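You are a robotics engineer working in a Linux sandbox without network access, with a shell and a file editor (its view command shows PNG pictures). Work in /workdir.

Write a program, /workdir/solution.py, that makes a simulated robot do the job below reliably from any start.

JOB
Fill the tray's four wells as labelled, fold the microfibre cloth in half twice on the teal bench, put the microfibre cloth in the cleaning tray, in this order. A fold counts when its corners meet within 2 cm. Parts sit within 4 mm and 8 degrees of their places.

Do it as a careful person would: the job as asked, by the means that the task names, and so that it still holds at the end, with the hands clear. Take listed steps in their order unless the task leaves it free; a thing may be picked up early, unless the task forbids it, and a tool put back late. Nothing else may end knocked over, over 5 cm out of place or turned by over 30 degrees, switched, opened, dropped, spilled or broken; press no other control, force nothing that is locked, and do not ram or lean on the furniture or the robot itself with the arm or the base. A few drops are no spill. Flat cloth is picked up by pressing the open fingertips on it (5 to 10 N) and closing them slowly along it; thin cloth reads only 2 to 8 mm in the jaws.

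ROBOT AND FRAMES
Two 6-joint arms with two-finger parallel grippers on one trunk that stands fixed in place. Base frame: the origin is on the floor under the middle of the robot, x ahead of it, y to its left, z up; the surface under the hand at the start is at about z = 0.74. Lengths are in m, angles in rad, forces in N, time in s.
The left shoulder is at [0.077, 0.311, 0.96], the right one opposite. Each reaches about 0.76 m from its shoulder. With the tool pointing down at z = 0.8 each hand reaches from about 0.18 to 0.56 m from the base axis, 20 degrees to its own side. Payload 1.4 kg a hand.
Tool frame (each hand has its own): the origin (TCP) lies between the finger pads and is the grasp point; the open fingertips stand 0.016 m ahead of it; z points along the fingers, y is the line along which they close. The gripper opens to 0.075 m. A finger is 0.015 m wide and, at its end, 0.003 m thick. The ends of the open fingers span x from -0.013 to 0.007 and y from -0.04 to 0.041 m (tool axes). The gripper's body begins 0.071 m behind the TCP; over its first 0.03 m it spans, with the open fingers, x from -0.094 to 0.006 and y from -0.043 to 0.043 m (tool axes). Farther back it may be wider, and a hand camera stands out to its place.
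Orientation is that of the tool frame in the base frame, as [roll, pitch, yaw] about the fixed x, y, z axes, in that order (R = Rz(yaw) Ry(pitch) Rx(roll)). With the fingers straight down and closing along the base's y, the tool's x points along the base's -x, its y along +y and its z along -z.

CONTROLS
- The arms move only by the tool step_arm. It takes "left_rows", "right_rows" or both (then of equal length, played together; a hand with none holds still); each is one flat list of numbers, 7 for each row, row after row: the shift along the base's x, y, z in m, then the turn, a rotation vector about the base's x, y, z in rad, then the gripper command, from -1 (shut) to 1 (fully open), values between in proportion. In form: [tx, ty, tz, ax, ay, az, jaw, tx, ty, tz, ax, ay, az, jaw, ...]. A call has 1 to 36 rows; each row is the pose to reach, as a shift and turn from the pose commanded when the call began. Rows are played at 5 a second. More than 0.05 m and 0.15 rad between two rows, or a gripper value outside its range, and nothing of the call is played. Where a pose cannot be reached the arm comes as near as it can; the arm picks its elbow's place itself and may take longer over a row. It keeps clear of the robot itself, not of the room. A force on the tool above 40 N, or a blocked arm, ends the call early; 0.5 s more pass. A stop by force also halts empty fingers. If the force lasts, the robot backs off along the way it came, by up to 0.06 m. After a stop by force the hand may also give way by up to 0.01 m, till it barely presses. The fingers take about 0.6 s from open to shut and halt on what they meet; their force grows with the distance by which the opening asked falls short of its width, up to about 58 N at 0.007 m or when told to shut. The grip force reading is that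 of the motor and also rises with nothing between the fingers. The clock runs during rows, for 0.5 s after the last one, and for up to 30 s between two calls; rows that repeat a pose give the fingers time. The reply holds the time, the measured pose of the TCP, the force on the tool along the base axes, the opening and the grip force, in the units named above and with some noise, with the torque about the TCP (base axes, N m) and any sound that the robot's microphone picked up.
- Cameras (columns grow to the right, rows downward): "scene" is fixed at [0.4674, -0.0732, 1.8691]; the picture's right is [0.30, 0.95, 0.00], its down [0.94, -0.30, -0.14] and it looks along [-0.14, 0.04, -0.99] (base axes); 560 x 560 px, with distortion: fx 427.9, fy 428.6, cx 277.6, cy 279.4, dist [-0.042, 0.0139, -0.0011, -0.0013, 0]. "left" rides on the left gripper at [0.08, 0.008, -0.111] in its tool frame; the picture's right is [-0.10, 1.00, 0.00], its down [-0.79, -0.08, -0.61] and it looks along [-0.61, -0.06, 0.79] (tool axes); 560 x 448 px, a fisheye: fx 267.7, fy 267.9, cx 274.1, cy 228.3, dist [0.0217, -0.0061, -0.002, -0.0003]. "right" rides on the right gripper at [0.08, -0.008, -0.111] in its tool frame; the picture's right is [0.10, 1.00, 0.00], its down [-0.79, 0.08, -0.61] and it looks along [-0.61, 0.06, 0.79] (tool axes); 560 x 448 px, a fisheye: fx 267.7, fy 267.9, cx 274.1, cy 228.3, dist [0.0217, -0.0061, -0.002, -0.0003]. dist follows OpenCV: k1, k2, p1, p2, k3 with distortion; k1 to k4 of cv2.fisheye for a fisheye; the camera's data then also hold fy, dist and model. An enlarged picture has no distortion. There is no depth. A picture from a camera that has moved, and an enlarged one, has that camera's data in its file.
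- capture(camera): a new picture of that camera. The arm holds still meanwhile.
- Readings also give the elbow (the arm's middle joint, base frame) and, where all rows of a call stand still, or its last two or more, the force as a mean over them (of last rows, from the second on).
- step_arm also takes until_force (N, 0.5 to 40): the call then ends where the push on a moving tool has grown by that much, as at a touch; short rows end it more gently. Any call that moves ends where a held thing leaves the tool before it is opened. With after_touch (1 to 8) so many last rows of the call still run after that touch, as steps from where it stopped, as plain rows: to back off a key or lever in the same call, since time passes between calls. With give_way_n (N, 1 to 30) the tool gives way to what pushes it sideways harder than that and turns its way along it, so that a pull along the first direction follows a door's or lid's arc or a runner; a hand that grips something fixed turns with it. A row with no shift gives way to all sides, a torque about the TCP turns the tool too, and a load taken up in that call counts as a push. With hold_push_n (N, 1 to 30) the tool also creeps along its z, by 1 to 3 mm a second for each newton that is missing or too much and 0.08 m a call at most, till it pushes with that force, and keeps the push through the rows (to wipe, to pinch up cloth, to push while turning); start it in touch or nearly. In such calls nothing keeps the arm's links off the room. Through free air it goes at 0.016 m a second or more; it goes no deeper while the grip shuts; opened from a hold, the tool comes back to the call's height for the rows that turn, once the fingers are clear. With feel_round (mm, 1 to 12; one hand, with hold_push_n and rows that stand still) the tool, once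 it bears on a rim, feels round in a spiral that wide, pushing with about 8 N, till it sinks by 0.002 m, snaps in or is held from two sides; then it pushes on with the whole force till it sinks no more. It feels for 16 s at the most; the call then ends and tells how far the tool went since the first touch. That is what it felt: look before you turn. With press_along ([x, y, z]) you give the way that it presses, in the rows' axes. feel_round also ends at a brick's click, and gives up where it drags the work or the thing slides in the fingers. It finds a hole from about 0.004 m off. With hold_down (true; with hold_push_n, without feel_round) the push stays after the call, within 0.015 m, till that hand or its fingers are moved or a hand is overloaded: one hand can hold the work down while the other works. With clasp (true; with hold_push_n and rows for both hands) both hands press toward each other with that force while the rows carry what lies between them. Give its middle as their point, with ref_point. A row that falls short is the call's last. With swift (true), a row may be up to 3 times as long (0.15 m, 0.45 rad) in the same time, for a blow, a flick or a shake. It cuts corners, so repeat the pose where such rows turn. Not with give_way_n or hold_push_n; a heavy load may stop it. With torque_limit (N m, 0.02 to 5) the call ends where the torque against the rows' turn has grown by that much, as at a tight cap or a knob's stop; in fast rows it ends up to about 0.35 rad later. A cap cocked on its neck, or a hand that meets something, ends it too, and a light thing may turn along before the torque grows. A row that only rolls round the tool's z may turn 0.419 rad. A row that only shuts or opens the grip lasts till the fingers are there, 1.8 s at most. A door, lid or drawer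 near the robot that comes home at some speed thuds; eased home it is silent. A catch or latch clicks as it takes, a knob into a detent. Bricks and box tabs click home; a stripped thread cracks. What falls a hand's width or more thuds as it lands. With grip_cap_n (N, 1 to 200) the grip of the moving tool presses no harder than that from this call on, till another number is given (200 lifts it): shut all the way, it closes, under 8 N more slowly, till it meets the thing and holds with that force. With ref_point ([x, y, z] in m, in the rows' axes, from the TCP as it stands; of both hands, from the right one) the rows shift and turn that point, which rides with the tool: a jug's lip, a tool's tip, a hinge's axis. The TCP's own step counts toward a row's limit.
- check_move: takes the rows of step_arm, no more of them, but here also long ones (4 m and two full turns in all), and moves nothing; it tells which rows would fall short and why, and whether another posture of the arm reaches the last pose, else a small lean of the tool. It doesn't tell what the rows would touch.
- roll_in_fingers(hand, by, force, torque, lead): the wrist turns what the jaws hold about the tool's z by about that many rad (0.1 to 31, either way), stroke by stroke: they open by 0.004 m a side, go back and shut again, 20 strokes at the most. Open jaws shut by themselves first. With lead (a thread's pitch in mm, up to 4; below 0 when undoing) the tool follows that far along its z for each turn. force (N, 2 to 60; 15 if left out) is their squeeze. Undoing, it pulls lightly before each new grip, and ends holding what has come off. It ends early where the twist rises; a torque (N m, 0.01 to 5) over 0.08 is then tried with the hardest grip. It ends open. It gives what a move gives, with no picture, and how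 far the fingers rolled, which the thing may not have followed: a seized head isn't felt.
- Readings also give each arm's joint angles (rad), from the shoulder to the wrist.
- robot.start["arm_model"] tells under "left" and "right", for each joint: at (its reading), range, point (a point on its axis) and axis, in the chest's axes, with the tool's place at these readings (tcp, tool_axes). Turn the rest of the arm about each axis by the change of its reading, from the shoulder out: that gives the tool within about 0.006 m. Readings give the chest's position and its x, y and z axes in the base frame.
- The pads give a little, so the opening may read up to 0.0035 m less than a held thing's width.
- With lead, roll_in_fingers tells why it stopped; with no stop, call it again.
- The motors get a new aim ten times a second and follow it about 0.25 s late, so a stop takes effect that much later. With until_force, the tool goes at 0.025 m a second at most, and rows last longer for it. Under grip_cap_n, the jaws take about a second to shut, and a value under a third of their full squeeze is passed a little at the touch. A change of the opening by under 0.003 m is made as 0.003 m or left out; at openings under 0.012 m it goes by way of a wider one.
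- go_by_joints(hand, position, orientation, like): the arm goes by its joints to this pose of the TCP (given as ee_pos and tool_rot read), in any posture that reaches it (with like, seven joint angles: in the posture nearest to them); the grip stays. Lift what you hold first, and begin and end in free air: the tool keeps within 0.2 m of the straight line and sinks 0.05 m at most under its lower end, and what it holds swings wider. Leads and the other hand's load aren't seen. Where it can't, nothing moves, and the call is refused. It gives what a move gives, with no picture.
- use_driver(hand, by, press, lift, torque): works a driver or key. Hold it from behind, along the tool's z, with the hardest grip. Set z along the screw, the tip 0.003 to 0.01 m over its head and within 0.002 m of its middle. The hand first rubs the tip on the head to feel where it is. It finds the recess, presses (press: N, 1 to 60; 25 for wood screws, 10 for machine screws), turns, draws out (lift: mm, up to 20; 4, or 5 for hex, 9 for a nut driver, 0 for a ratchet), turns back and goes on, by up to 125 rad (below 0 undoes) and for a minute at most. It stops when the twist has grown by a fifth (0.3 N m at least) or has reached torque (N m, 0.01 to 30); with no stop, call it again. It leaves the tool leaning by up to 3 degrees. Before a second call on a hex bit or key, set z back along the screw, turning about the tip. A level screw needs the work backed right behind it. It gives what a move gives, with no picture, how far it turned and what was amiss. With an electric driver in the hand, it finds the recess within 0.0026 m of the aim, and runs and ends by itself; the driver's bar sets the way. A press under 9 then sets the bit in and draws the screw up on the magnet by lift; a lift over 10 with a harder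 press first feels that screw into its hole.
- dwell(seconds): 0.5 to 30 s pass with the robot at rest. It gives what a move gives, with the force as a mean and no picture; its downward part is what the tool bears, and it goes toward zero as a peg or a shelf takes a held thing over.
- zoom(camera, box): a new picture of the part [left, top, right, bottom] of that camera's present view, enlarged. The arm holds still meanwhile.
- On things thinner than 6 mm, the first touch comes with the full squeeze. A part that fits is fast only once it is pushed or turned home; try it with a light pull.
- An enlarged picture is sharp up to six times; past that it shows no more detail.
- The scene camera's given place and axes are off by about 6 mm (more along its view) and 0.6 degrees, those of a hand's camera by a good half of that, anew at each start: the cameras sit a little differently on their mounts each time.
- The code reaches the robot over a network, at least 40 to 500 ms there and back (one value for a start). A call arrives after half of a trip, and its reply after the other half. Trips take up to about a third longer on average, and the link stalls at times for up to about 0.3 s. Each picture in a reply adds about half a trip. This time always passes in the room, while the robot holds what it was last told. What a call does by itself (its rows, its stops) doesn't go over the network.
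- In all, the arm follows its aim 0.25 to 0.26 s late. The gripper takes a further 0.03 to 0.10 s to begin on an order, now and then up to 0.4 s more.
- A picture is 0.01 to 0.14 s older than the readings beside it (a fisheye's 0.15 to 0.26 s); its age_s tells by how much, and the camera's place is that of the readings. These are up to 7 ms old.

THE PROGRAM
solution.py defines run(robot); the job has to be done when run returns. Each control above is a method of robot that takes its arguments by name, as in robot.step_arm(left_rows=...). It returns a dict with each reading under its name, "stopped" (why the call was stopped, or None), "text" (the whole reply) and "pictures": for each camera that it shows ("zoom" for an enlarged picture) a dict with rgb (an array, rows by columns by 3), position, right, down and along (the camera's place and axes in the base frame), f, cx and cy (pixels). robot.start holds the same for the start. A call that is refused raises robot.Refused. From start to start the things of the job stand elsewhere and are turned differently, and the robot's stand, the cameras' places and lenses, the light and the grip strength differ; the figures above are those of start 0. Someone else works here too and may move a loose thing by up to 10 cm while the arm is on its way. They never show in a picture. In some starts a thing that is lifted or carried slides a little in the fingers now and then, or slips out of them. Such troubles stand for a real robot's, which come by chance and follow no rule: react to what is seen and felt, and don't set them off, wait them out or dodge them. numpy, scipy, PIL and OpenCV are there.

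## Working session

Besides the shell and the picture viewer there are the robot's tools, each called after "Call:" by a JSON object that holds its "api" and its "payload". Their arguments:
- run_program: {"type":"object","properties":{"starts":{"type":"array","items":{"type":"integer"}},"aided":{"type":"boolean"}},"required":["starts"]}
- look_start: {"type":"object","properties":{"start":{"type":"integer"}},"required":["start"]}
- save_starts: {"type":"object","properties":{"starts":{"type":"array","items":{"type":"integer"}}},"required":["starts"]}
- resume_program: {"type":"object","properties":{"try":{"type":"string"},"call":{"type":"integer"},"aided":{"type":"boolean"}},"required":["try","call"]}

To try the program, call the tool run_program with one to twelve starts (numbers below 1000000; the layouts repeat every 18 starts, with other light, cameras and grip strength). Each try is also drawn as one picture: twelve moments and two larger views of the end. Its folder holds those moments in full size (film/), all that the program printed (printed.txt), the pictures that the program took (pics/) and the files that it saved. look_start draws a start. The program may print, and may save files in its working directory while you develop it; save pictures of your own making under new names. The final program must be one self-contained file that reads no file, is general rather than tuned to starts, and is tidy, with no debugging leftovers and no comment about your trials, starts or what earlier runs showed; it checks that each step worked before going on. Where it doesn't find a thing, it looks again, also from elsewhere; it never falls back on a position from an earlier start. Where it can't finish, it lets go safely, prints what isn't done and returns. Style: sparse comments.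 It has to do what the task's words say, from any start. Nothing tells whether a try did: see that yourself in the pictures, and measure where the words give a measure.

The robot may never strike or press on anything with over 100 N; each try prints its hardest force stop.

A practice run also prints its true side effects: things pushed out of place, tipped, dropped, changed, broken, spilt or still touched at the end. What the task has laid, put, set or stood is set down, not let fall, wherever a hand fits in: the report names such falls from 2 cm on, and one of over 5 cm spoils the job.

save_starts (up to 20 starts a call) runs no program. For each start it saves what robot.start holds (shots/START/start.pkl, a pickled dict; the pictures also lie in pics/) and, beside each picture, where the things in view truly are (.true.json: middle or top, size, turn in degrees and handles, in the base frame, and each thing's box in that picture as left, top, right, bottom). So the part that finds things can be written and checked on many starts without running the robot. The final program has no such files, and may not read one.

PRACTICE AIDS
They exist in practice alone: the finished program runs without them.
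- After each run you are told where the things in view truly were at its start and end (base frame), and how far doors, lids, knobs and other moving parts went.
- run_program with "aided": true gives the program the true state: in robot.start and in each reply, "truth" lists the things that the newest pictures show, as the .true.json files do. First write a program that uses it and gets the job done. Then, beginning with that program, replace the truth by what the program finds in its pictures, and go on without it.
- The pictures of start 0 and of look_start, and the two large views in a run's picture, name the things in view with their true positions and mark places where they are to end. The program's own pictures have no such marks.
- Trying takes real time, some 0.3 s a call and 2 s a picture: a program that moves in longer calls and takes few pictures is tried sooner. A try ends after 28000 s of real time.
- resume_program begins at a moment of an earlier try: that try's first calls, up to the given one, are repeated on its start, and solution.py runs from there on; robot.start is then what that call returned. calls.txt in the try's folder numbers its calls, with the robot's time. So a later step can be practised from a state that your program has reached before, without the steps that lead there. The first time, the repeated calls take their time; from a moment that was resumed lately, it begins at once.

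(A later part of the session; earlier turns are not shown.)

```bash
cd /workdir && cat src/70_fold.py
```

```text
# ---------------------------------------------------------------- handling the cloth

SIDE = 0.317
LAYER = 0.0013
WIDE = 0.074
STRIP_HEADING = 1.19


def left_of(ahead):
    return heading(ahead + np.pi / 2)


def toe(R):
    """From the TCP to the fingertips' lowest point."""
    return R @ [np.clip(0.0015 - 0.08 * R[2, 0], -0.004, 0.007), 0.0, 0.0155]


def fingertips(arm):
    p, R = arm.pose()
    return p + toe(R)


def bear_on(rig, poses, force):
    """Lower hands to poses at which the fingertips touch, and push; returns the aims that do so."""
    aims = {}
    for arm, (p, R) in poses.items():
        steps = arm.aims(line(arm.state(), (p, R, arm.jaw), 0.006))
        push = arm.strain(-force * UP)
        aims[arm] = steps + [(steps[-1][0] + push * min(1, k / 3), arm.jaw) for k in range(1, 6)]
    rig.send(aims, free=False, grip_cap_n=200)
    return {arm: steps[-1][0] for arm, steps in aims.items()}


def land(rig, sheet, spots, jaw, force):
    """Press the fingertips on spots of a sheet, given with the hands' rotations."""
    poses = {arm: (spot - toe(R), R) for arm, (spot, R) in spots.items()}
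    rig.swing({arm: (at(p, 0.85), R, jaw) for arm, (p, R) in poses.items()})
    for arm in poses:
        rig.look(arm)
    rig.play({arm: route([arm.state(), (p + 0.03 * UP, R, jaw)]) + line((p + 0.03 * UP, R, jaw), (p + 0.007 * UP, R, jaw), 0.008)
              for arm, (p, R) in poses.items()})
    rig.settle({arm: (p + 0.005 * UP, R) for arm, (p, R) in poses.items()}, 0.001, 4)
    sheet.check_unmoved()
    return bear_on(rig, poses, force)


def gather(rig, aims, pace, wait=None):
    """Close the fingers slowly while they push; a stop drops the push, so it is put back."""
    for _ in range(5):
        starts = {arm: arm.opening + 3 * pace * (arm is wait) for arm in aims}
        count = int(max(starts.values()) / pace) + 5
        if not rig.send({arm: [(aim, float(np.clip(starts[arm] - k * pace, 0, arm.opening))) for k in range(count)]
                         for arm, aim in aims.items()}, free=False):
            return
        wait = None


def unpinch(rig, arms):
    """Open pinches while they push on the bench, which spreads the gathered cloth again."""
    aims = bear_on(rig, {arm: (at(fingertips(arm), BENCH + LAYER) - toe(R), R) for arm in arms for R in [arm.pose()[1]]}, 5)
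    for _ in range(3):
        if not rig.send({arm: [(aim, min(WIDE, arm.opening + 0.008 * k)) for k in range(1, 12)] for arm, aim in aims.items()}, free=False):
            break
    rig.rise(*arms)


def work_fingers(rig, arm, pin, R, jaw, force):
    """Bring the pushing fingers slowly to an opening, while the left one stays on its spot."""
    push = arm.strain(-force * UP)
    for _ in range(4):
        jaws = [*np.linspace(arm.opening, jaw, int(abs(arm.opening - jaw) / 0.004) + 2)[1:], jaw, jaw, jaw, jaw]
        aims = arm.aims([(pin - toe(R) - width / 2 * R[:, 1], R, width) for width in jaws])
        if not rig.send({arm: [(aim + push, width) for aim, width in aims]}, free=False):
            return


def holding(arm, layers=1):
    return 0.0008 * layers < arm.opening < 0.016


class Grip:
    """Hands on one edge of the cloth, moved as one through stations.

    A station is the fingertips' middle, the cloth's heading and the fingers' lean along it.
    """

    def __init__(self, rig, arms, ahead):
        self.rig, self.arms = rig, arms
        middle, back = np.mean([fingertips(arm) for arm in arms], axis=0), rot(-ahead * UP)
        self.seats = {arm: (back @ (arm.pose()[0] - middle), back @ arm.pose()[1]) for arm in arms}
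        self.station = np.r_[middle, ahead, 0.0]

    def poses(self, station):
        turns = {arm: rot(station[3] * UP) @ rot([0, -station[4] * (0.7 if arm.side > 0 else 1), 0]) for arm in self.arms}
        return {arm: (station[:3] + turns[arm] @ p, turns[arm] @ R, 0.0) for arm, (p, R) in self.seats.items()}

    def reaches(self, station):
        return all(reaches(arm, [pose], 0.006) for arm, pose in self.poses(station).items())

    def carry(self, stations, step=0.02):
        """Go through stations, leaning more where the reach needs it."""
        rows = [self.station]
        for goal in stations:
            change = goal - rows[-1]
            count = int(max(norm(change[:3]) / step, np.abs(change[3:5]).max() / 0.07)) + 1
            rows += list(rows[-1] + change * np.arange(1, count + 1)[:, None] / count)
        rows = np.array(rows[1:])
        for row in rows:
            while not self.reaches(row) and row[4] < 1.1:
                row[4] += 0.05
        apart = np.abs(np.arange(len(rows))[:, None] - np.arange(len(rows)))
        rows[:, 4] = (rows[:, 4] - 0.07 * apart).max(1)
        stop = self.rig.play({arm: [self.poses(row)[arm] for row in rows] for arm in self.arms})
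        self.station = rows[-1]
        self.check(stop)

    def swerve(self, middle, ahead):
        """Draw the edge round to a new middle and heading while the hands keep their own."""
        paths = {arm: [] for arm in self.arms}
        for arm, (p, R, _) in self.poses(self.station).items():
            tips = p + toe(R) - self.station[:3]
            for s in np.arange(1, 21) / 20:
                turned = rot(s * (ahead - self.station[3]) * UP) @ tips
                paths[arm].append((p + s * (middle - self.station[:3]) + turned - tips, R, 0.0))
        self.station[3] = ahead
        self.check(self.rig.play(paths))

    def check(self, stop):
        if stop and stop != 'out of reach':
            raise Trouble(stop)
        if not all(holding(arm) for arm in self.arms):
            raise Trouble('the cloth is not in the hand')

    def let_go(self, jaw):
        opened = {arm: (p + jaw / 2 * abs(R[2, 1]) * UP, R, jaw) for arm in self.arms for p, R in [arm.pose()]}
        if self.rig.play({arm: line(arm.state(), pose, rows=4) for arm, pose in opened.items()}, rest=2):
            self.rig.grip({arm: jaw for arm in self.arms})
        back = -heading(self.station[3])
        self.rig.play({arm: route([arm.state(), (p - 0.03 * R[:, 2] + 0.02 * back, R, jaw),
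                                   (p - 0.03 * R[:, 2] + 0.02 * back + 0.04 * arm.side * Y * (arm.side > 0) + 0.08 * UP, R, jaw)], step=0.012)
                       for arm, (p, R, _) in opened.items()})


def upright(arm, spot, yaw=None):
    """The hand's rotation that reaches a spot with the least lean."""
    out = unit(at(spot - arm.shoulder, 0))
    leans = [rot(lean * np.cross(out, UP)) @ tool(bearing(out) if yaw is None else yaw) for lean in (0.12, 0.3, 0.5, 0.7)]
    return next((R for R in leans if reaches(arm, [(spot + h * UP, R, 0) for h in (0.015, 0.11)], 0.015)), leans[-1])


def slide(rig, sheet, strokes):
    """Press on a sheet and drag it; a stroke holds the fingertips' first and last place and the hand's rotation."""
    land(rig, sheet, {arm: (spot, R) for arm, (spot, _, R) in strokes.items()}, 0.0, 5)
    aims = {}
    for arm, (_, goal, R) in strokes.items():
        steps = arm.aims(line(arm.state(), (at(goal, fingertips(arm)[2]) - toe(R), R, 0.0), 0.008, 0.06))
        push = arm.strain(-5 * UP)
        aims[arm] = [(aim + push, 0.0) for aim, _ in steps + steps[-1:] * 2]
    rig.send(aims, free=False)
    rig.rise(*strokes)


def draw_near(room, sheet):
    """Slide the open cloth with two fingertips to where both hands reach its sides."""
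    goal = np.array([0.45, np.clip(sheet.centre[1], room.tray.p[1] + 0.31, 0.08), 0])
    shift, strokes = at(goal - sheet.centre, 0), {}
    for arm, corner in zip(room.rig.arms, sheet.corners):
        spots = at(corner - 0.03 * arm.side * sheet.across, BENCH + LAYER) + np.arange(0.03, 0.2, 0.005)[:, None] * sheet.along
        spot = next((p for p in spots if room.margin(p + shift) > 0.02 and (p + shift)[0] > 0.29), spots[-1])
        strokes[arm] = spot, spot + shift + 0.007 * unit(shift), upright(arm, spot)
    slide(room.rig, sheet, strokes)


def spread(rig, sheet, centre, ahead):
    """Pull a sheet's ends apart, so that it lies round a centre and faces a heading."""
    ends = sheet.corners[[0, 3]].mean(0), sheet.corners[[1, 2]].mean(0)
    way, strokes = unit(ends[0] - ends[1]), {}
    for arm, end in zip(rig.arms, ends):
        spot = at(end - arm.side * 0.03 * way, BENCH + 2 * LAYER)
        goal = at(centre + arm.side * (SIDE / 2 - 0.022) * left_of(ahead), spot[2])
        R = upright(arm, spot, min(ahead - 0.3, 0.95)) if arm is rig.left else upright(arm, goal)
        strokes[arm] = spot, goal, R
    slide(rig, sheet, strokes)


def smooth(rig, sheet):
    """Pull the open cloth's shorter diagonal straight."""
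    near_left, near_right, far_right, far_left = sheet.corners
    ends = min((near_left, far_right), (far_left, near_right), key=lambda pair: norm(pair[0] - pair[1]))
    way, slack, strokes = unit(ends[0] - ends[1]), np.sqrt(2) * SIDE - norm(ends[0] - ends[1]), {}
    for arm, end in zip(rig.arms, ends):
        pull = arm.side * (slack / 2 + 0.008) * way
        spots = at(end, BENCH + LAYER) - np.arange(0.04, 0.16, 0.01)[:, None] * arm.side * way
        spot = next((p for p in spots if norm((p + pull - arm.shoulder)[:2]) < 0.6 and (p + pull)[0] > 0.29), spots[-1])
        strokes[arm] = spot, spot + pull, upright(arm, max(spot, spot + pull, key=lambda p: norm(p - arm.shoulder)))
    slide(rig, sheet, strokes)


def first_pinches(rig, sheet):
    ahead = bearing(sheet.along)
    return {arm: (at(ends.mean(0) - arm.side * 0.022 * sheet.across, BENCH + LAYER), tool(ahead - arm.side * np.pi / 2, tilt))
            for arm, ends, tilt in zip(rig.arms, (sheet.corners[[0, 3]], sheet.corners[[1, 2]]), (-0.03, 0.14))}


def within_reach(room, sheet):
    return all(reaches(arm, [(spot + h * UP, R, 0) for h in (0.016, 0.12)], 0.012)
               and room.hand_clearance([(spot - toe(R) + 0.002 * UP, R, WIDE)]) > 0.005
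               for arm, (spot, R) in first_pinches(room.rig, sheet).items())


def first_fold(room, sheet):
    """Pinch the middle line at both ends, lift it and lay the two halves down together."""
    rig = room.rig
    gather(rig, land(rig, sheet, first_pinches(rig, sheet), WIDE, 8), 0.005, wait=rig.right)
    say('pinched',*[round(a.opening*1e3,1) for a in rig.arms]) #dev
    if not all(holding(arm, 3) for arm in rig.arms):
        unpinch(rig, rig.arms)
        raise Trouble('the fingers slipped on the cloth')
    grip = Grip(rig, rig.arms, bearing(sheet.along))
    grip.carry([grip.station + [0, 0, 0.15, 0, 0]], 0.015)
    lay_first(room, grip)


def strip_place(room):
    """Where the once-folded cloth is to lie."""
    return np.array([0.472, np.clip(room.tray.p[1] + 0.34, 0.045, 0.08), BENCH])


def lay_first(room, grip):
    end = strip_place(room) - [0.06, 0.005, 0]
    lay = [np.r_[end + run * heading(0.8) + height * UP, 0.8, 0.65]
           for run, height in ((0.2, 0.155), (0.195, 0.128), (0.12, 0.103), (0, 0.014))]
    grip.carry(lay[:1])
    grip.carry(lay[1:], 0.012)
    grip.swerve(end + [0.04, -0.04, 0.012], STRIP_HEADING)
    grip.let_go(0.03)


def flat(ahead):
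    """The left hand on its side, to close on an edge that runs along the heading ahead."""
    return rot(ahead * UP) @ rot([-1.05, 0, 0]) @ DOWN


def blade(p, R, jaw):
    """The pose that has the lower finger's leading corner at a point."""
    return p - R @ [0.008, jaw / 2, 0.017], R, jaw


def open_edge(rig, strip):
    """The strip's open edge as the scene camera shows it, from its left corner to its right, bridged where hidden."""
    view = rig.overhead(strip.frame)
    rings = outlines(view, BENCH + 0.002)
    if not rings:
        raise Trouble('the cloth is not to be seen')
    left, right = (sharp_corner(max(rings, key=lambda ring: (ring @ way).max()), way)
                   for way in (strip.along + 0.7 * strip.across, strip.along - 0.7 * strip.across))
    points, way = np.vstack(rings), unit(right - left)
    beside_bench = sample(ndimage.binary_dilation(teal(view.rgb), iterations=3).astype(np.float32), view.project(points)) > 0.5
    run, out = (points - left) @ way, (points - left) @ np.cross(UP, way)
    length = norm(right - left)
    seen = beside_bench & (out > -0.004) & (run > 0.004) & (run < length - 0.004)
    runs = np.linspace(0, length, 300)
    outs = np.full(len(runs), -1.0)
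    np.maximum.at(outs, np.searchsorted(runs, run[seen]), out[seen])
    outs[[0, -1]] = 0
    outs = np.interp(runs, runs[outs > -1], outs[outs > -1])
    return left + runs[:, None] * way + outs[:, None] * np.cross(UP, way)


def face_edge(rig, middle, ahead):
    """Bring the left camera in front of the open edge."""
    arm = rig.left
    for turn in ahead + np.arange(0, 1, 0.05):
        pose = at(middle, 0.82) + 0.09 * left_of(turn), tool(turn - np.pi / 2, 0.7), OPEN
        if reaches(arm, [pose], 0.01):
            rig.swing({arm: pose})
            rig.look(arm)
            return
    raise OutOfReach('the left hand cannot reach the open edge')


def edge_in_space(rig, edge):
    """Where the left camera sees the cloth begin, along the scene camera's lines of sight to the edge."""
    middle = edge[len(edge) // 2]
    view = rig.look(rig.left, edge[norm(edge - middle) < 0.075] + 0.012 * UP)
    _, g, b = cv2.GaussianBlur(view.rgb.astype(np.float32), (0, 0), 1.2).transpose(2, 0, 1)
    mask = (b + 2 < 0.75 * g) & (g > 0.13 * np.percentile(g, 75))
    heights = np.arange(-0.006, 0.07, 0.0005)
    sight = rig.scene.p - edge
    lines = edge[:, None] + (sight / sight[:, 2:])[:, None] * heights[:, None]
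    seen = ndimage.binary_opening(sample(mask.astype(np.float32), view.project(lines)) > 0.5, np.ones((1, 2)))
    first = np.where(view.inside(view.project(edge), 3) & seen.any(1), seen.argmax(1), 12)
    return ndimage.gaussian_filter1d(lines[np.arange(len(edge)), ndimage.median_filter(first, 5)], 2, axis=0, mode='nearest')


class Arch:
    """The raised open edge: its crest's distance from its middle, and the place where the clamp goes under it."""

    def __init__(self, edge):
        way, heights = unit(edge[-1] - edge[0]), edge[:, 2] - BENCH
        run = (edge - (edge[0] + edge[-1]) / 2) @ way
        self.ahead, self.span = bearing(way), norm(edge[-1] - edge[0])
        self.crest = np.average(run, weights=np.maximum(heights - heights.max() / 2, 1e-9))
        self.height, self.headroom = heights.max(), heights[np.abs(run - 0.005) < 0.011].min()
        self.spot = at(edge[np.abs(run + 0.003).argmin()], BENCH + max(self.headroom - 0.011, 0.005))
        say('arch sep %d crest %.1f apex %d high %d clear %d'%(self.span*1e3,self.crest*1e3,run[heights.argmax()]*1e3,self.height*1e3,self.headroom*1e3)) #dev

    def is_even(self, leeway):
        """Only a low arch at the middle has both layers' middles over one another."""
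        return abs(self.crest - 0.002) < 0.007 + leeway and self.span > SIDE - 0.044 - 3 * leeway


class SecondGrip(Grip):
    """The right hand's pinch on the folded edge and the left hand's clamp on the open one.

    The pinch has drawn a loop into the jaws, so the clamp leads it by that much, at the station's last angle from above.
    """

    LOOP = 0.033

    def __init__(self, rig, ahead, span):
        self.rig, self.arms, self.span = rig, rig.arms, span
        self.turns = [rot(-ahead * UP) @ arm.pose()[1] for arm in rig.arms]
        self.station = np.r_[fingertips(rig.right) + (span / 2 - 0.012) * left_of(ahead), ahead, 0.0, 0.0]

    def poses(self, station):
        middle, (ahead, lean, swing) = station[:3], station[3:]
        left, right = (rot(ahead * UP) @ rot([0, -share * lean, 0]) @ R for share, R in zip((0.3, 1), self.turns))
        half = self.span / 2 * left_of(ahead)
        lead = self.LOOP * (np.cos(swing) * UP - np.sin(swing) * heading(ahead))
        tips = rot(ahead * UP) @ rot([0, -lean, 0]) @ toe(self.turns[1])
        return {self.rig.left: blade(middle + half + lead, left, 0.0), self.rig.right: (middle - half - tips, right, 0.0)}

    def let_go(self, jaw):
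        left, right = self.arms
        (p, R), (q, Q) = left.pose(), right.pose()
        tip, out, back = p + R @ [0.008, 0, 0.017], left_of(self.station[3] - 0.1), -heading(self.station[3])
        q = q + jaw / 2 * abs(Q[2, 1]) * UP
        self.rig.play({left: line(left.state(), blade(tip, R, 0.016), rows=4), right: line(right.state(), (q, Q, jaw), rows=4)}, rest=2)
        q = q - 0.03 * Q[:, 2] + 0.02 * back
        self.rig.play({left: route([left.state(), blade(tip + 0.035 * out, R, 0.016), blade(tip + 0.05 * out + 0.08 * UP, R, 0.016)], step=0.012),
                       right: route([right.state(), (q, Q, jaw), (q + 0.01 * back + 0.08 * UP, Q, jaw)], step=0.012)})


def pinch_fold(rig, strip, beyond):
    """Pinch the folded edge, a little beyond its middle."""
    spot = at(strip.centre - (strip.depth / 2 - 0.02) * strip.along - beyond * strip.across, BENCH + 2 * LAYER)
    gather(rig, land(rig, strip, {rig.right: (spot, tool(bearing(strip.along), 0.6))}, WIDE, 9), 0.012)
    say('pinched',round(rig.right.opening*1e3,1),'aim %.1f'%(beyond*1e3)) #dev


def raise_arch(rig, strip, leeway):
    """Lift the pinch until the open edge arches enough for a finger, or arches badly."""
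    arm = rig.right
    p, R = arm.pose()
    for height in np.arange(0.028, 0.075, 0.0035):
        if rig.move(arm, p + height * UP, R, 0.0, step=0.008) or not holding(arm, 3):
            raise Trouble('the fingers missed the cloth')
        rig.park(rig.left)
        edge = open_edge(rig, strip)
        say('lift',round(height*1e3),int(norm(edge[-1]-edge[0])*1e3)) #dev
        if norm(edge[-1] - edge[0]) < SIDE - 0.03:
            face_edge(rig, strip.centre + strip.depth / 2 * strip.along, bearing(-strip.across))
            arch = Arch(edge_in_space(rig, edge))
            if arch.headroom > 0.012 or arch.height > 0.025 and not arch.is_even(leeway):
                return arch
    raise Trouble('the open edge does not rise')


def clamp_edge(rig, strip, arch, leeway):
    """Clamp both layers of the open edge at its middle, and lift them."""
    arm, spot = rig.left, at(arch.spot, BENCH + 0.005)
    for turn in arch.ahead + np.arange(0, 0.9, 0.03):
        R, into = flat(turn), -left_of(turn)
        if reaches(arm, [blade(spot + z * UP + run * into, R, WIDE) for z in (0, 0.06) for run in (-0.04, 0.02)], 0.003):
            break
    else:
        raise OutOfReach('the left hand cannot reach the open edge')
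    rig.swing({arm: blade(spot - 0.035 * into + 0.05 * UP, R, WIDE)})
    rig.move(arm, *blade(spot - 0.025 * into + 0.004 * UP, R, WIDE), step=0.015)
    rig.settle({arm: blade(spot - 0.015 * into, R, WIDE)}, 0.001, 3)
    rig.move(arm, *blade(spot + 0.016 * into, R, WIDE), step=0.006)
    top = arch.spot + 0.016 * into
    rig.move(arm, *blade(top, R, WIDE), step=0.006)
    for _ in range(3):
        jaw = arm.opening
        if not rig.play({arm: [blade(top, R, jaw * max(0, 1 - k / 8)) for k in range(1, 11)]}, free=False):
            break
    rig.move(arm, *blade(at(top, max(top[2] + 0.015, BENCH + 0.06)), R, 0.0), step=0.008)
    if arm.opening < 0.002:
        raise Trouble('the fingers missed the open edge')
    edge, (p, R) = open_edge(rig, strip), arm.pose()
    chord = edge[-1] - edge[0]
    off = (edge[0] + chord / 2 - p - R @ [0.008, 0, 0.001]) @ unit(chord) - 0.003
    say('level off %.1f chord %d open %.1f'%(off*1e3,norm(chord)*1e3,arm.opening*1e3)) #dev
    if norm(chord) > 0.235 and abs(off) > 0.009 + leeway:
        raise Trouble('the clamp is not on the middle of the open edge')


def let_down(rig):
    """Lower what the hands hold to the bench, open them and draw them back."""
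    low = [arm for arm in rig.arms if arm.pose()[0][2] < BENCH + 0.2]
    shut = [arm for arm in low if arm.jaw < 0.01]
    lying = [arm for arm in low if abs(arm.pose()[1][2, 1]) > 0.5]
    try:
        if shut:
            drops = {arm: max(0.0, fingertips(arm)[2] - BENCH - 0.012) for arm in shut}
            rig.play({arm: line(arm.state(), (arm.pose()[0] - drop * UP, arm.pose()[1], arm.jaw), 0.012) for arm, drop in drops.items()})
        for arm in lying:
            p, R = arm.pose()
            tip, out, jaw = p + R @ [0.008, arm.opening / 2, 0.017], -unit(at(R[:, 2], 0)), max(arm.jaw, 0.018)
            rig.play({arm: line(arm.state(), blade(tip, R, jaw), rows=4)}, rest=2)
            rig.play({arm: route([arm.state(), blade(tip + 0.04 * out, R, jaw), blade(tip + 0.05 * out + 0.08 * UP, R, jaw)], step=0.012)})
        pinching = [arm for arm in shut if arm not in lying and holding(arm)]
        if pinching:
            unpinch(rig, pinching)
    except OutOfReach:
        rig.grip({arm: max(arm.jaw, 0.03) for arm in low})


@contextlib.contextmanager
def attempt(rig):
    """A step on the cloth; if it fails, the cloth is laid down for another try."""
    try:
        yield
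    except (Trouble, ValueError) as trouble:
        print(f'Trying again: {trouble}.')
        say('AGAIN',trouble,traceback.format_exc()[-500:] if not isinstance(trouble,Trouble) else '') #dev
        let_down(rig)


def fold_once(room):
    rig, smoothings = room.rig, 0
    for _ in range(12):
        sheet = Sheet(rig)
        tell('sheet',sheet) #dev
        if sheet.folds():
            return
        with attempt(rig):
            if norm(sheet.corners - np.roll(sheet.corners, 1, 0)).min() < SIDE - 0.021 - 0.004 * smoothings:
                smoothings += 1
                smooth(rig, sheet)
            elif within_reach(room, sheet):
                first_fold(room, sheet)
            else:
                draw_near(room, sheet)
    raise Trouble('the first fold does not come about')


def beyond(value, slack, most):
    """What a number or vector has beyond some slack, up to a limit."""
    size = np.linalg.norm(value)
    return value * np.clip(size - slack, 0, most) / (size + 1e-12)


def straightened(room):
    """The folded cloth, pulled straight in its place if it is still a strip."""
    for tries_left in range(4, -1, -1):
        strip = Sheet(room.rig, STRIP_HEADING)
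        tell('strip',strip) #dev
        near_left, near_right, far_right, far_left = strip.corners
        straight = min(norm(far_left - far_right), norm(near_left - near_right) + 0.008) > SIDE - 0.012
        shift, turn = at(strip_place(room) - strip.centre, 0), STRIP_HEADING - bearing(strip.along)
        if strip.folds() == 2 or not tries_left or straight and norm(shift) < 0.035 and abs(turn) < 0.25:
            return strip
        with attempt(room.rig):
            spread(room.rig, strip, strip.centre + beyond(shift, 0.012, 0.06), bearing(strip.along) + beyond(turn, 0.12, 0.3))


def lay_second(room, grip):
    """Level the two grips, lift the strip and lay its halves down together."""
    room.rig.play({arm: line(arm.state(), pose, 0.01, rows=6) for arm, pose in grip.poses(grip.station).items()})
    ends = np.array([0.34, 0.06, BENCH]) + np.arange(0, 0.06, 0.002)[:, None] * X
    end = next((p for p in ends if room.margin(p) > 0.052), ends[-1])
    grip.carry([np.r_[at(grip.station, BENCH + 0.15), grip.station[3:]]], 0.015)
    lay = [np.r_[end + run * X + height * UP, 0, lean, swing] for run, height, lean, swing in
           ((0.245, 0.15, 0.1, 0), (0.245, 0.112, 0.1, 0), (0.16, 0.092, 0.2, 0.1), (0.095, 0.055, 0.45, 0.7),
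            (0.04, 0.018, 0.75, 1.35), (0, 0.012, 0.8, 1.45))]
    grip.carry(lay[:2])
    grip.carry(lay[2:], 0.012)
    grip.let_go(0.036)


def fold_again(room):
    """Lift the strip by the middles of both long edges; a try that would fold it askew is broken off."""
    rig, aim = room.rig, 0.0
    strip = straightened(room)
    checkpoint((room,strip),rig,'f1') #dev
    for leeway in (0, 0, 0, 0, 0, 0.001, 0.002, 0.004, 0.008, 0.02):
        if strip.folds() != 1:
            break
        with attempt(rig):
            pinch_fold(rig, strip, aim)
            arch = raise_arch(rig, strip, leeway)
            if not arch.is_even(leeway):
                aim = np.clip(aim - 0.4 * arch.crest, -0.005, 0.005)
                raise Trouble('the open edge does not arch evenly')
            clamp_edge(rig, strip, arch, leeway)
            lay_second(room, SecondGrip(rig, arch.ahead, strip.depth - 0.039))
        strip = straightened(room)
    if strip.folds() != 2:
        raise Trouble('the second fold does not come about')


# ---------------------------------------------------------------- the cloth into the tray

def tow_path(room, start, ahead):
    """The right hand's way into the basin, turning as the packet trails behind it."""
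    come = (start - room.tray.p) @ room.tray.R[:, 1]
    stations = [start, start + 0.022 * UP - 0.012 * heading(ahead)]
    stations += [room.tray.place(Tray.BASIN + [0, y, z]) for y, z in ((0.135, 0.038), (0.06, 0.036), (-0.03, 0.022)) if y < come]
    stations += [room.tray.place(Tray.BASIN + [0, -0.079, 0.005])]
    tail, path = at(start, 0) + 0.11 * heading(ahead), []
    for p, _, _ in route([(station, DOWN, 0) for station in stations], step=0.008):
        way, out = unit(tail - at(p, 0)), unit(at(p - room.rig.right.shoulder, 0))
        tail = at(p, 0) + 0.11 * way
        R = rot(0.15 * np.cross(out, UP)) @ tool(min(bearing(way), bearing(out) + 1.9))
        path.append((p - toe(R), R, 0.0))
    return path


def tow_into_tray(room, packet):
    """Pinch the packet at its last fold, gathering only its closed side, and draw it over the rim into the basin.

    Returns the heading from that fold to the packet's open end.
    """
    rig, arm, ahead = room.rig, room.rig.right, bearing(packet.along)
    along, across = np.array([packet.along, packet.across]) @ (packet.points - packet.centre).T
    nose = np.percentile(along[(np.abs(across + 0.015) < 0.035) & (along < 0)], 70)
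    pin, R = at(packet.centre + (nose + 0.014) * packet.along + 0.005 * packet.across, BENCH + 0.003), tool(ahead, 0.15)
    land(rig, packet, {arm: (pin - 0.03 * R[:, 1], R)}, 0.06, 9)
    work_fingers(rig, arm, pin, R, 0.0, 9)
    say('took %.1f'%(arm.opening*1e3)) #dev
    if arm.opening > 0.002:
        rig.play({arm: tow_path(room, fingertips(arm), ahead)})
        pin, R = at(fingertips(arm), BENCH + Tray.FLOOR + 0.003), arm.pose()[1]
        if holding(arm):
            bear_on(rig, {arm: (pin - toe(R), R)}, 5)
    if holding(arm):
        work_fingers(rig, arm, pin, R, 0.05, 5)
    rig.move(arm, arm.pose()[0] + 0.08 * UP, step=0.01)
    return yaw_tilt(R)[0]


def overhang(room, packet):
    """The shift that would bring the packet wholly into the basin, or into its middle if it is too big."""
    local = ((packet.points - room.tray.place(Tray.BASIN)) @ room.tray.R)[:, :2]
    low, high = local.min(0), local.max(0)
    say('extent',np.round(low*1e3),np.round(high*1e3)) #dev
    sticks_out = np.maximum(high, -low) > Tray.HALF[1] - 0.001
    return room.tray.R[:, :2] @ (-(low + high) / 2 * sticks_out)


def tuck_in(room, packet, shift):
    """Press on the packet and slide it farther into the basin."""
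    arm, tray = room.rig.right, room.tray
    spot, goal = (tray.place(Tray.BASIN + np.clip(at((p - tray.place(Tray.BASIN)) @ tray.R, 0.006), -0.065, 0.065))
                  for p in (packet.centre, packet.centre + 1.15 * shift))
    for yaw in (1.2, 0.6, 0.0):
        R = upright(arm, spot, yaw)
        poses = [(p + h * UP - toe(R), R, 0.0) for p in (spot, goal) for h in (0, 0.05, 0.1)]
        if reaches(arm, poses) and room.clearance(np.vstack([p + hand_points(0) @ R.T for p, _, _ in poses]), tray) > 0.015:
            return slide(room.rig, packet, {arm: (spot, goal, R)})
    raise OutOfReach('the right hand cannot reach into the basin')


def stow_cloth(room):
    rig, ahead = room.rig, 0.15
    for tries_left in range(6, -1, -1):
        with contextlib.suppress(Trouble):
            room.find_tray()
        packet = Sheet(rig, ahead, BENCH + 0.006)
        tell('packet',packet) #dev
        shift = overhang(room, packet)
        if norm(shift) < 0.007:
            return
        if not tries_left:
            raise Trouble('the cloth does not go into the basin')
        with attempt(rig):
            if norm(shift) > 0.07:
                ahead = tow_into_tray(room, packet)
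            else:
                tuck_in(room, packet, shift)
```

```bash
cd /workdir && cat src/60_sheet.py src/80_run.py harness.py dev.py | cut -c1-220; grep -n CHECKPOINT runs/165*/dev.txt | cut -c1-120
```

```text
# ---------------------------------------------------------------- seeing the cloth

def yellow(rgb):
    r, g, b = channels(rgb)
    return (b < 0.7 * g) & (g > 0.66 * r) & (g < 1.04 * r) & (r > 35)


def outlines(view, z):
    """The outlines of the cloth's visible parts on the bench, counter-clockwise, the largest first."""
    labels, count = ndimage.label(ndimage.binary_opening(yellow(view.rgb)))
    sizes, rings = np.bincount(labels.ravel())[1:], []
    for label in np.argsort(-sizes):
        if sizes[label] < 150:
            break
        mask = ndimage.binary_fill_holes(labels == label + 1).astype(np.float32)
        fine = cv2.resize(cv2.GaussianBlur(mask, (0, 0), 0.6), None, fx=2, fy=2) > 0.4
        contour = max(cv2.findContours(fine.astype(np.uint8), cv2.RETR_EXTERNAL, cv2.CHAIN_APPROX_NONE)[0], key=len)
        ring = view.ground(contour[:, 0] / 2 - 0.25, z)
        rings.append(ring if cv2.contourArea(ring[:, :2].astype(np.float32), True) > 0 else ring[::-1])
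    return rings


def sharp_corner(points, outward):
    """The outline's corner that sticks out farthest in a direction."""
    i = np.argmax(points @ outward)
    ring = np.roll(points, -i, 0)
    lines = []
    for side in (ring[:len(ring) // 2], ring[:len(ring) // 2:-1]):
        reach = np.maximum.accumulate(norm(side - ring[0]))
        near = side[(reach > 0.003) & (reach < 0.016), :2]
        if len(near) < 5:
            return ring[0]
        lines.append((near.mean(0), np.linalg.svd(near - near.mean(0), full_matrices=False)[2][0]))
    (a, u), (b, v) = lines
    M = np.array([u, -v]).T
    if abs(np.linalg.det(M)) < 0.5:
        return ring[0]
    corner = at(a + u * np.linalg.solve(M, b - a)[0], ring[0, 2])
    return corner if norm(corner - ring[0]) < 0.005 else ring[0]


def quad(points, ahead=0.0):
    """Corners near left, near right, far right and far left, as seen along the heading ahead."""
    turn = np.radians(cv2.minAreaRect(points[:, :2].astype(np.float32) * 1000)[2])
    turn = ahead + wrap(4 * (turn - ahead)) / 4
    return np.array([sharp_corner(points, heading(turn + k * np.pi / 4)) for k in (3, 5, 7, 1)])


class Sheet:
    """The cloth as it lies, seen from above with the arms out of the way."""

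    def __init__(self, rig, ahead=0.0, z=BENCH + 0.001):
        self.rig = rig
        for elsewhere in (False, True, False):
            rig.park(*rig.arms, elsewhere=elsewhere)
            rings = outlines(rig.overhead(), z)
            if rings:
                self.frame = np.vstack([rings[0] + 0.03 * way for way in circle(4)])
                rings = outlines(rig.overhead(self.frame), z)
                if rings:
                    break
        else:
            raise Trouble('the cloth is not to be seen')
        self.points = rings[0]
        self.area = cv2.contourArea(self.points[:, :2].astype(np.float32) * 1000) / 1e6
        self.corners = near_left, near_right, far_right, far_left = quad(self.points, ahead)
        self.centre = self.corners.mean(0)
        self.across = unit(far_left - far_right + near_left - near_right)
        self.along = np.cross(self.across, UP)
        self.depth = (far_left + far_right - near_left - near_right) @ self.along / 2
        self.width = (far_left + near_left - far_right - near_right) @ self.across / 2

    def folds(self):
        """How many times the cloth is folded, going by its size."""
        short, long = sorted([self.depth, self.width])
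        return 0 if short > 0.19 else 1 if long > 0.2 or self.area > 0.03 else 2

    def check_unmoved(self):
        view = self.rig.overhead(self.frame)
        inward = unit(self.centre - self.points)
        inner, outer = (view.project(self.points + way * 0.008 * inward) for way in (1, -1))
        bench, cloth = (mask(view.rgb).astype(np.float32) for mask in (teal, yellow))
        wrong = sample(bench, inner).sum() + sample(cloth, outer).sum()
        if wrong > 0.1 * (sample(cloth, inner).sum() + sample(bench, outer).sum()):
            raise Trouble('the cloth is no longer where it was')




# ---------------------------------------------------------------- the job

def check_wells(room):
    room.find_tray()
    missing = [thing.name for thing in room.things if not room.in_well(thing)]
    if missing:
        raise Trouble('not seen in its well: ' + ', '.join(missing))


def run(robot):
    robot = Spy(robot) #dev
    steps = [(fill_wells, 'filling the wells'), (fold_once, 'the first fold'), (fold_again, 'the second fold'),
             (stow_cloth, 'putting the cloth in the tray'), (check_wells, 'the last check of the wells')]
    rig = Rig(robot)
    try:
        rig.calibrate()
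        room = Room(rig)
        room.find_tray()
        while steps:
            steps[0][0](room)
            say('DONE',steps[0][1],'t',robot.t,'call',robot.n); checkpoint(room,rig,steps[0][0].__name__) #dev
            del steps[0]
        print('The job is done.')
    except Exception as trouble:
        say(traceback.format_exc()[-700:]) #dev
        print(f'Stopped: {trouble}. Not done: {", ".join(name for _, name in steps)}.')
        with contextlib.suppress(Trouble):
            let_down(rig)
    with contextlib.suppress(Trouble):
        rig.park(*rig.arms)
import pickle, numpy as np, time, traceback, os, glob
np.set_printoptions(precision=4,suppress=True,linewidth=200)
def say(*a):
    with open('dev.txt','a') as f: print(*a,file=f)
class Spy:
    def __init__(s,r): s.r=r; s.start=r.start; s.Refused=r.Refused; s.n=0; s.truth={}; s.t=0; s.keep(r.start)
    def keep(s,x):
        for t in x.get('truth',[]) or []: s.truth[t['name']]=t
        s.t=x.get('t',s.t)
    def __getattr__(s,name):
        if name.startswith('__'): raise AttributeError(name)
        f=getattr(s.r,name)
        def g(**k):
            x=f(**k); s.n+=1; s.keep(x); s.last=x
            extra=[l for l in x['text'].split('\n') if not l.startswith(('t:','left_','right_','chest','left joints','right joints','taken','every row')) and 'times;' not in l and not l.startswith('stops so far')]
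            if extra: say(f'   [{s.n} {name} t={s.t}]',extra)
            return x
        return g
def checkpoint(obj,rig,tag):
    r=rig.robot; rig.robot=None
    pickle.dump(obj,open(f'cp_{tag}.pkl','wb')); rig.robot=r
    say('CHECKPOINT',tag,'call',r.n,'t',r.t)
def restore(robot,path):
    obj=pickle.load(open('/workdir/runs/'+path,'rb')); rig=getattr(obj,'rig',obj); rig.robot=Spy(robot)
    import core
    for a in rig.arms: a.__dict__.setdefault('friction',core.FRICTION)
    return obj
def save(view,name):
    import cv2
    cv2.imwrite(name+'.png',view.rgb[...,::-1])
def st(arm,tag=''):
    from core import yaw_tilt
    p,R=arm.pose()
    say(f'{tag} {arm.name[0]} p',p,'yt',np.round(np.degrees(yaw_tilt(R)),1),'roll %.1f'%np.degrees(R[2,1]),'F',arm.force,'open %.1f g %.1f'%(arm.opening*1e3,arm.grip),'lag',np.round((arm.aim-arm.q)*1e3))
def corners(rig): return np.array(rig.robot.truth['microfibre cloth']['own_corners'])
def truth(rig,th):
    t=rig.robot.truth.get(th.name); return 'true %s tilt %s'%(np.round(np.array(t['centre'])*1e3).astype(int),t.get('tilt')) if t else '-'
def dump(tag,*objs):
    n=len(glob.glob('dump_*')); pickle.dump(objs,open(f'dump_{n}_{tag}.pkl','wb'))
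def cloth_truth(rig,th,fresh=False,tag=None):
    from core import rot,UP,at,BENCH
    if fresh or tag:
        t=rig.robot.truth.get('microfibre cloth'); c=np.array(t['centre'] if t else [0.45,0.08,0.74])
        v=rig.overhead(at(c,0.75)+np.array([[0.17,0.17,0],[-0.17,-0.17,0],[0.17,-0.17,0],[-0.17,0.17,0]]))
        if tag: save(v,tag)
    if 'microfibre cloth' not in rig.robot.truth: return '-'
    C=corners(rig); D=np.round((C-C.mean(0))@rot(th*UP)*1e3).astype(int); G=np.linalg.norm(C[:,None]-C[None],axis=-1)*1e3
    return 'max %2d pairs %2d %2d along %s across %s up %s mid %s'%(G.max(),G[0,3],G[1,2],D[:,0],D[:,1],np.round((C[:,2]-BENCH)*1e3).astype(int),np.round(C.mean(0)[:2]*1e3).astype(int))
def startno(): return int(os.getcwd().split('start')[-1].split('_')[0])
def guarded(f):
    def run(robot):
        try: f(robot)
        except Exception: say(traceback.format_exc()[-700:])
    return run
def load(robot,run,tag):
    p=sorted(glob.glob('/workdir/runs/%s_start%d/cp_%s.pkl'%(run,startno(),tag)))[-1]
    obj=pickle.load(open(p,'rb')); first=obj[0] if isinstance(obj,tuple) else obj; getattr(first,'rig',first).robot=Spy(robot); return obj
def rel(rig,tag,pic=None):
    from core import bearing
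    cloth_truth(rig,0,True,pic); C=corners(rig); c=np.array(rig.robot.truth['microfibre cloth']['centre'])
    say(tag,'open %.1f'%(rig.right.opening*1e3),'hd %d'%np.degrees(bearing(C.mean(0)-c)),cloth_truth(rig,bearing(C.mean(0)-c)-0.73))
def tell(tag,s):
    b=np.arctan2(s.along[1],s.along[0])
    say(tag,np.round(s.centre[:2]*1e3),np.round([s.depth*1e3,s.width*1e3,np.degrees(b),s.area*1e3]),'folds',s.folds(),cloth_truth(s.rig,b) if s.rig.robot.truth else '')
import sys; sys.path.insert(0,'/workdir')
from core import *
from harness import *
def plough(rig):
    L=rig.left; rig.overhead()
    todo=sorted([np.array(rig.robot.truth[n]['centre']) for n in ('air blower','screen cleaner','dust brush','swab tube') if n in rig.robot.truth],key=lambda p:-p[1])
    for p in todo:
        if p[1]>0.42 or p[0]<0.27 or p[0]>0.63: continue
        R=tool(0,0.2 if p[0]<0.48 else 0.75); a=np.array([p[0],p[1]-0.06,0.765]); b=np.array([p[0]-0.02,0.49,0.765])
        try:
            rig.swing({L:(a+0.11*UP,R,0.0)}); rig.play({L:route([L.state(),(a,R,0.0),(b,R,0.0),(b+0.11*UP,R,0.0)],step=0.04)},rest=0)
        except Trouble as e: say(e)
def bare(robot):
    rig=Rig(Spy(robot)); rig.calibrate(); room=Room(rig); room.find_tray(); plough(rig)
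    for t in room.things: t.stowed=True
    room.set_tray(room.tray); return room
def tell(tag,s,true=True): say(tag,np.round(s.centre[:2]*1e3),np.round([s.depth*1e3,s.width*1e3,np.degrees(bearing(s.along)),s.area*1e3]),s.is_rectangle(0.015),cloth_truth(s.rig,bearing(s.along)) if true else '')
def fold1(room):
    rig=room.rig
    for _ in range(5):
        s=Sheet(rig); tell('sheet',s,False)
        try:
            if within_reach(room,s): first_fold(room,s); break
            draw_near(room,s,np.array([0.45,np.clip(s.centre[1],room.tray.p[1]+0.31,0.08),0]))
        except Trouble as e: say('AGAIN',e); let_down(rig)
    s=Sheet(rig,1.22); save(s.view,'strip'); tell('STRIP',s); checkpoint((room,s),rig,'f1'); return s
def fold2(room,s,tols):
    rig=room.rig
    for tol in tols:
        try:
            second_fold(room,s,tol); break
        except Trouble as e:
            say('AGAIN',e); let_down(rig)
            for k in range(3):
                s=Sheet(rig,1.22); tell('pleat',s); save(s.view,'pl%d'%k)
                if min(norm(s.corners[3]-s.corners[2]),norm(s.corners[0]-s.corners[1])+0.008)>SIDE-0.012 or k==2: break
                spread(rig,s)
    s=Sheet(room.rig); save(s.view,'e'); tell('END',s); checkpoint((room,s),room.rig,'f2'); return s
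def transfer(room,s):
    rig=room.rig; tow_into_tray(room,s)
    s=Sheet(room.rig); save(s.view,'t3'); rel(rig,'TRAY'); q=(s.points-room.tray.place(Tray.BASIN))@room.tray.R; say('extent',np.round(q.min(0)[:2]*1e3),np.round(q.max(0)[:2]*1e3))
runs/165_start400/dev.txt:3:CHECKPOINT s0 call 36 t 40.1
runs/165_start400/dev.txt:5:CHECKPOINT w0 call 50 t 78.6
runs/165_start400/dev.txt:15:CHECKPOINT s1 call 70 t 105.2
runs/165_start400/dev.txt:20:CHECKPOINT s2 call 94 t 148.9
runs/165_start400/dev.txt:22:CHECKPOINT w1 call 108 t 179.1
runs/165_start400/dev.txt:32:CHECKPOINT s3 call 127 t 205.9
runs/165_start400/dev.txt:37:CHECKPOINT s4 call 150 t 247.6
runs/165_start400/dev.txt:39:CHECKPOINT w3 call 160 t 272.4
runs/165_start400/dev.txt:49:CHECKPOINT s5 call 178 t 298.5
runs/165_start400/dev.txt:54:CHECKPOINT s6 call 204 t 340.0
runs/165_start400/dev.txt:56:CHECKPOINT w2 call 215 t 374.3
runs/165_start400/dev.txt:65:CHECKPOINT fill_wells call 231 t 394.4
runs/165_start400/dev.txt:70:CHECKPOINT fold_once call 255 t 469.0
runs/165_start400/dev.txt:72:CHECKPOINT f1 call 257 t 469.0
runs/165_start400/dev.txt:81:CHECKPOINT fold_again call 296 t 551.7
runs/165_start400/dev.txt:88:CHECKPOINT stow_cloth call 321 t 601.7
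runs/165_start400/dev.txt:90:CHECKPOINT check_wells call 327 t 601.7
runs/165_start401/dev.txt:3:CHECKPOINT s0 call 39 t 45.3
runs/165_start401/dev.txt:8:CHECKPOINT s1 call 67 t 101.2
runs/165_start401/dev.txt:10:CHECKPOINT w0 call 76 t 126.7
runs/165_start401/dev.txt:20:CHECKPOINT s2 call 98 t 156.4
runs/165_start401/dev.txt:25:CHECKPOINT s3 call 121 t 203.4
runs/165_start401/dev.txt:27:CHECKPOINT w1 call 130 t 228.8
runs/165_start401/dev.txt:41:CHECKPOINT s4 call 163 t 274.5
runs/165_start401/dev.txt:46:CHECKPOINT s5 call 191 t 326.1
runs/165_start401/dev.txt:48:CHECKPOINT w3 call 202 t 352.6
runs/165_start401/dev.txt:60:CHECKPOINT s6 call 227 t 390.3
runs/165_start401/dev.txt:65:CHECKPOINT s7 call 252 t 438.1
runs/165_start401/dev.txt:67:CHECKPOINT w2 call 262 t 463.6
runs/165_start401/dev.txt:72:CHECKPOINT s8 call 284 t 487.6
runs/165_start401/dev.txt:78:CHECKPOINT s9 call 308 t 545.3
runs/165_start401/dev.txt:83:CHECKPOINT s10 call 335 t 588.6
runs/165_start401/dev.txt:85:CHECKPOINT w2 call 347 t 629.1
runs/165_start401/dev.txt:95:CHECKPOINT fill_wells call 362 t 650.2
runs/165_start401/dev.txt:102:CHECKPOINT fold_once call 402 t 751.7
runs/165_start401/dev.txt:104:CHECKPOINT f1 call 404 t 751.7
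runs/165_start401/dev.txt:113:CHECKPOINT fold_again call 442 t 837.7
runs/165_start401/dev.txt:120:CHECKPOINT stow_cloth call 467 t 894.2
runs/165_start401/dev.txt:122:CHECKPOINT check_wells call 473 t 894.2
runs/165_start402/dev.txt:3:CHECKPOINT s0 call 38 t 50.0
runs/165_start402/dev.txt:5:CHECKPOINT w0 call 53 t 92.7
runs/165_start402/dev.txt:15:CHECKPOINT s1 call 79 t 130.4
runs/165_start402/dev.txt:20:CHECKPOINT s2 call 110 t 186.1
runs/165_start402/dev.txt:22:CHECKPOINT w1 call 120 t 218.9
runs/165_start402/dev.txt:34:CHECKPOINT s3 call 146 t 260.1
runs/165_start402/dev.txt:39:CHECKPOINT s4 call 170 t 309.5
runs/165_start402/dev.txt:41:CHECKPOINT w3 call 181 t 338.9
runs/165_start402/dev.txt:55:CHECKPOINT s5 call 215 t 393.0
runs/165_start402/dev.txt:60:CHECKPOINT s6 call 241 t 445.2
runs/165_start402/dev.txt:62:CHECKPOINT w2 call 250 t 471.9
runs/165_start402/dev.txt:71:CHECKPOINT fill_wells call 270 t 501.4
runs/165_start402/dev.txt:77:CHECKPOINT fold_once call 311 t 612.9
runs/165_start402/dev.txt:79:CHECKPOINT f1 call 313 t 612.9
runs/165_start402/dev.txt:89:CHECKPOINT fold_again call 351 t 701.3
runs/165_start402/dev.txt:96:CHECKPOINT stow_cloth call 376 t 761.1
runs/165_start402/dev.txt:98:CHECKPOINT check_wells call 382 t 761.1
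runs/165_start406/dev.txt:3:CHECKPOINT s0 call 37 t 44.8
runs/165_start406/dev.txt:5:CHECKPOINT w0 call 51 t 88.8
runs/165_start406/dev.txt:23:CHECKPOINT s1 call 107 t 154.0
runs/165_start406/dev.txt:27:CHECKPOINT s2 call 121 t 154.0
runs/165_start406/dev.txt:31:CHECKPOINT s3 call 135 t 154.0
runs/165_start406/dev.txt:36:CHECKPOINT s4 call 165 t 256.4
runs/165_start406/dev.txt:38:CHECKPOINT w1 call 175 t 295.1
runs/165_start406/dev.txt:48:CHECKPOINT s5 call 206 t 328.5
runs/165_start406/dev.txt:53:CHECKPOINT s6 call 235 t 388.5
runs/165_start406/dev.txt:55:CHECKPOINT w3 call 245 t 425.3
runs/165_start406/dev.txt:67:CHECKPOINT s7 call 276 t 461.5
runs/165_start406/dev.txt:72:CHECKPOINT s8 call 306 t 519.3
runs/165_start406/dev.txt:74:CHECKPOINT w2 call 315 t 556.2
runs/165_start406/dev.txt:84:CHECKPOINT s9 call 343 t 587.9
runs/165_start406/dev.txt:88:CHECKPOINT s10 call 354 t 587.9
runs/165_start406/dev.txt:92:CHECKPOINT s11 call 365 t 587.9
runs/165_start406/dev.txt:96:CHECKPOINT s12 call 376 t 587.9
```

```bash
cd /workdir && for s in 400 401 402; do echo "#### $s"; sed -n '/^DONE filling/,$p' runs/165_start$s/dev.txt | cut -c1-230; done; ls runs | tail -5; ls runs/165_start400
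```

```text
#### 400
DONE filling the wells t 394.4 call 231
CHECKPOINT fill_wells call 231 t 394.4
sheet [448. 108.] [317. 311.   2.  98.] folds 0 max 444 pairs 315 319 along [-158 -159  160  157] across [ 156 -156 -155  155] up [1 1 1 1] mid [447 107]
pinched 3.6 3.2
sheet [476.  80.] [316. 140. -23.  45.] folds 1 max 319 pairs  3  2 along [-160  157  160 -157] across [-3  4  3 -4] up [1 1 2 3] mid [502 144]
DONE the first fold t 469.0 call 255
CHECKPOINT fold_once call 255 t 469.0
strip [476.  80.] [140. 316.  67.  45.] folds 1 max 319 pairs  3  2 along [-1  2  1 -2] across [ 160 -157 -160  157] up [1 1 2 3] mid [502 144]
CHECKPOINT f1 call 257 t 469.0
pinched 4.3 aim 0.0
lift 28 296
lift 32 289
lift 35 286
arch sep 284 crest 2.2 apex 0 high 30 clear 22
level off -0.6 chord 270 open 2.5
strip [374.  74.] [140. 157.  99.  23.] folds 2 max 24 pairs 24  2 along [-4  3  3 -2] across [-9 -3 -3 15] up [1 1 3 1] mid [438 152]
DONE the second fold t 551.7 call 296
CHECKPOINT fold_again call 296 t 551.7
packet [374.  73.] [157. 139.  11.  23.] folds 2 max 24 pairs 24  2 along [  9   3   3 -15] across [-4  2  2 -1] up [1 1 3 1] mid [438 152]
extent [-30. 207.] [154. 370.]
took 7.2
packet [ 304. -208.] [158. 128.  77.  21.] folds 2 max 14 pairs 14  3 along [ 5  0 -3 -2] across [-3  1  3 -1] up [18 17 17  5] mid [ 254 -120]
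extent [-85. -82.] [ 75. 101.]
DONE putting the cloth in the tray t 601.7 call 321
CHECKPOINT stow_cloth call 321 t 601.7
DONE the last check of the wells t 601.7 call 327
CHECKPOINT check_wells call 327 t 601.7
#### 401
DONE filling the wells t 650.2 call 362
CHECKPOINT fill_wells call 362 t 650.2
sheet [511.  41.] [317. 309.  13.  98.] folds 0 max 444 pairs 315 319 along [-158 -159  160  157] across [ 157 -156 -153  152] up [1 1 1 1] mid [509  41]
sheet [459.  41.] [318. 312.  13.  99.] folds 0 max 448 pairs 316 318 along [-159 -159  160  158] across [ 155 -152 -160  157] up [1 1 1 1] mid [458  40]
   [390 step_arm t=707.8] ['stopped in row 15 (left hand): the held thing left the tool; the commanded pose is now the measured one']
pinched 3.1 3.2
sheet [472.  46.] [316. 139. -22.  45.] folds 1 max 316 pairs  3  2 along [-158  158  158 -158] across [-3  4  6 -6] up [1 1 3 3] mid [498 110]
DONE the first fold t 751.7 call 402
CHECKPOINT fold_once call 402 t 751.7
strip [472.  46.] [139. 316.  68.  45.] folds 1 max 316 pairs  3  2 along [-2  3  4 -5] across [ 158 -158 -158  158] up [1 1 3 3] mid [498 110]
CHECKPOINT f1 call 404 t 751.7
pinched 4.3 aim 0.0
lift 28 291
lift 32 287
lift 35 286
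arch sep 284 crest 0.6 apex 0 high 28 clear 15
level off -1.1 chord 270 open 2.4
strip [371.  69.] [136. 164. 101.  24.] folds 2 max 31 pairs 31 13 along [-8  0  6  2] across [-14  -7   4  16] up [1 1 4 1] mid [430 152]
DONE the second fold t 837.7 call 442
CHECKPOINT fold_again call 442 t 837.7
packet [372.  69.] [163. 136.  13.  23.] folds 2 max 31 pairs 31 13 along [ 13   7  -4 -16] across [-8  0  6  2] up [1 1 4 1] mid [430 152]
extent [-143.  335.] [ 44. 503.]
took 3.6
packet [ 413. -337.] [145. 135.  73.  22.] folds 2 max 34 pairs 32 31 along [ 12  10 -17  -4] across [-5  0 -4  9] up [29 27 11  5] mid [ 367 -255]
extent [-100.  -86.] [68. 99.]
DONE putting the cloth in the tray t 894.2 call 467
CHECKPOINT stow_cloth call 467 t 894.2
DONE the last check of the wells t 894.2 call 473
CHECKPOINT check_wells call 473 t 894.2
#### 402
DONE filling the wells t 501.4 call 270
CHECKPOINT fill_wells call 270 t 501.4
sheet [551.  -1.] [317. 309.   7.  98.] folds 0 max 444 pairs 315 318 along [-158 -159  159  158] across [ 158 -156 -154  152] up [1 1 1 1] mid [552   0]
sheet [459.  -2.] [318. 314.   7.  99.] folds 0 max 448 pairs 316 319 along [-158 -160  160  158] across [ 157 -153 -160  157] up [0 1 1 1] mid [460  -1]
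pinched 3.4 3.4
sheet [469.  45.] [313. 142. -24.  45.] folds 1 max 317 pairs  3  3 along [-159  158  158 -157] across [-3  2  4 -4] up [1 1 3 3] mid [498 109]
DONE the first fold t 612.9 call 311
CHECKPOINT fold_once call 311 t 612.9
strip [469.  45.] [142. 313.  66.  45.] folds 1 max 317 pairs  3  3 along [-1  0  2 -2] across [ 159 -158 -158  157] up [1 1 3 3] mid [498 109]
CHECKPOINT f1 call 313 t 612.9
pinched 4.6 aim 0.0
lift 28 292
lift 32 291
lift 35 287
lift 38 285
arch sep 284 crest 0.2 apex -1 high 31 clear 24
level off -0.2 chord 266 open 2.7
strip [383.  77.] [142. 155.  97.  24.] folds 2 max 22 pairs 10  3 along [-5  5  7 -8] across [-11   6   7  -2] up [3 4 5 1] mid [440 164]
DONE the second fold t 701.3 call 351
CHECKPOINT fold_again call 351 t 701.3
packet [383.  75.] [155. 141.   9.  24.] folds 2 max 22 pairs 10  3 along [11 -6 -7  2] across [-5  5  8 -8] up [3 4 5 1] mid [440 164]
extent [-169.  310.] [ 13. 484.]
took 3.4
packet [ 464. -309.] [148. 131.  73.  21.] folds 2 max 39 pairs  2 21 along [ 12  -1 -22  12] across [-8  6  9 -6] up [21 13 10 19] mid [ 411 -225]
extent [-81. -78.] [ 90. 100.]
DONE putting the cloth in the tray t 761.1 call 376
CHECKPOINT stow_cloth call 376 t 761.1
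DONE the last check of the wells t 761.1 call 382
CHECKPOINT check_wells call 382 t 761.1
164_start406
165_start400
165_start401
165_start402
165_start406
calls.txt
cp_check_wells.pkl
cp_f1.pkl
cp_fill_wells.pkl
cp_fold_again.pkl
cp_fold_once.pkl
cp_s0.pkl
cp_s1.pkl
cp_s2.pkl
cp_s3.pkl
cp_s4.pkl
cp_s5.pkl
cp_s6.pkl
cp_stow_cloth.pkl
cp_w0.pkl
cp_w1.pkl
cp_w2.pkl
cp_w3.pkl
dev.txt
film
film.png
pics
printed.txt
solution.py
```

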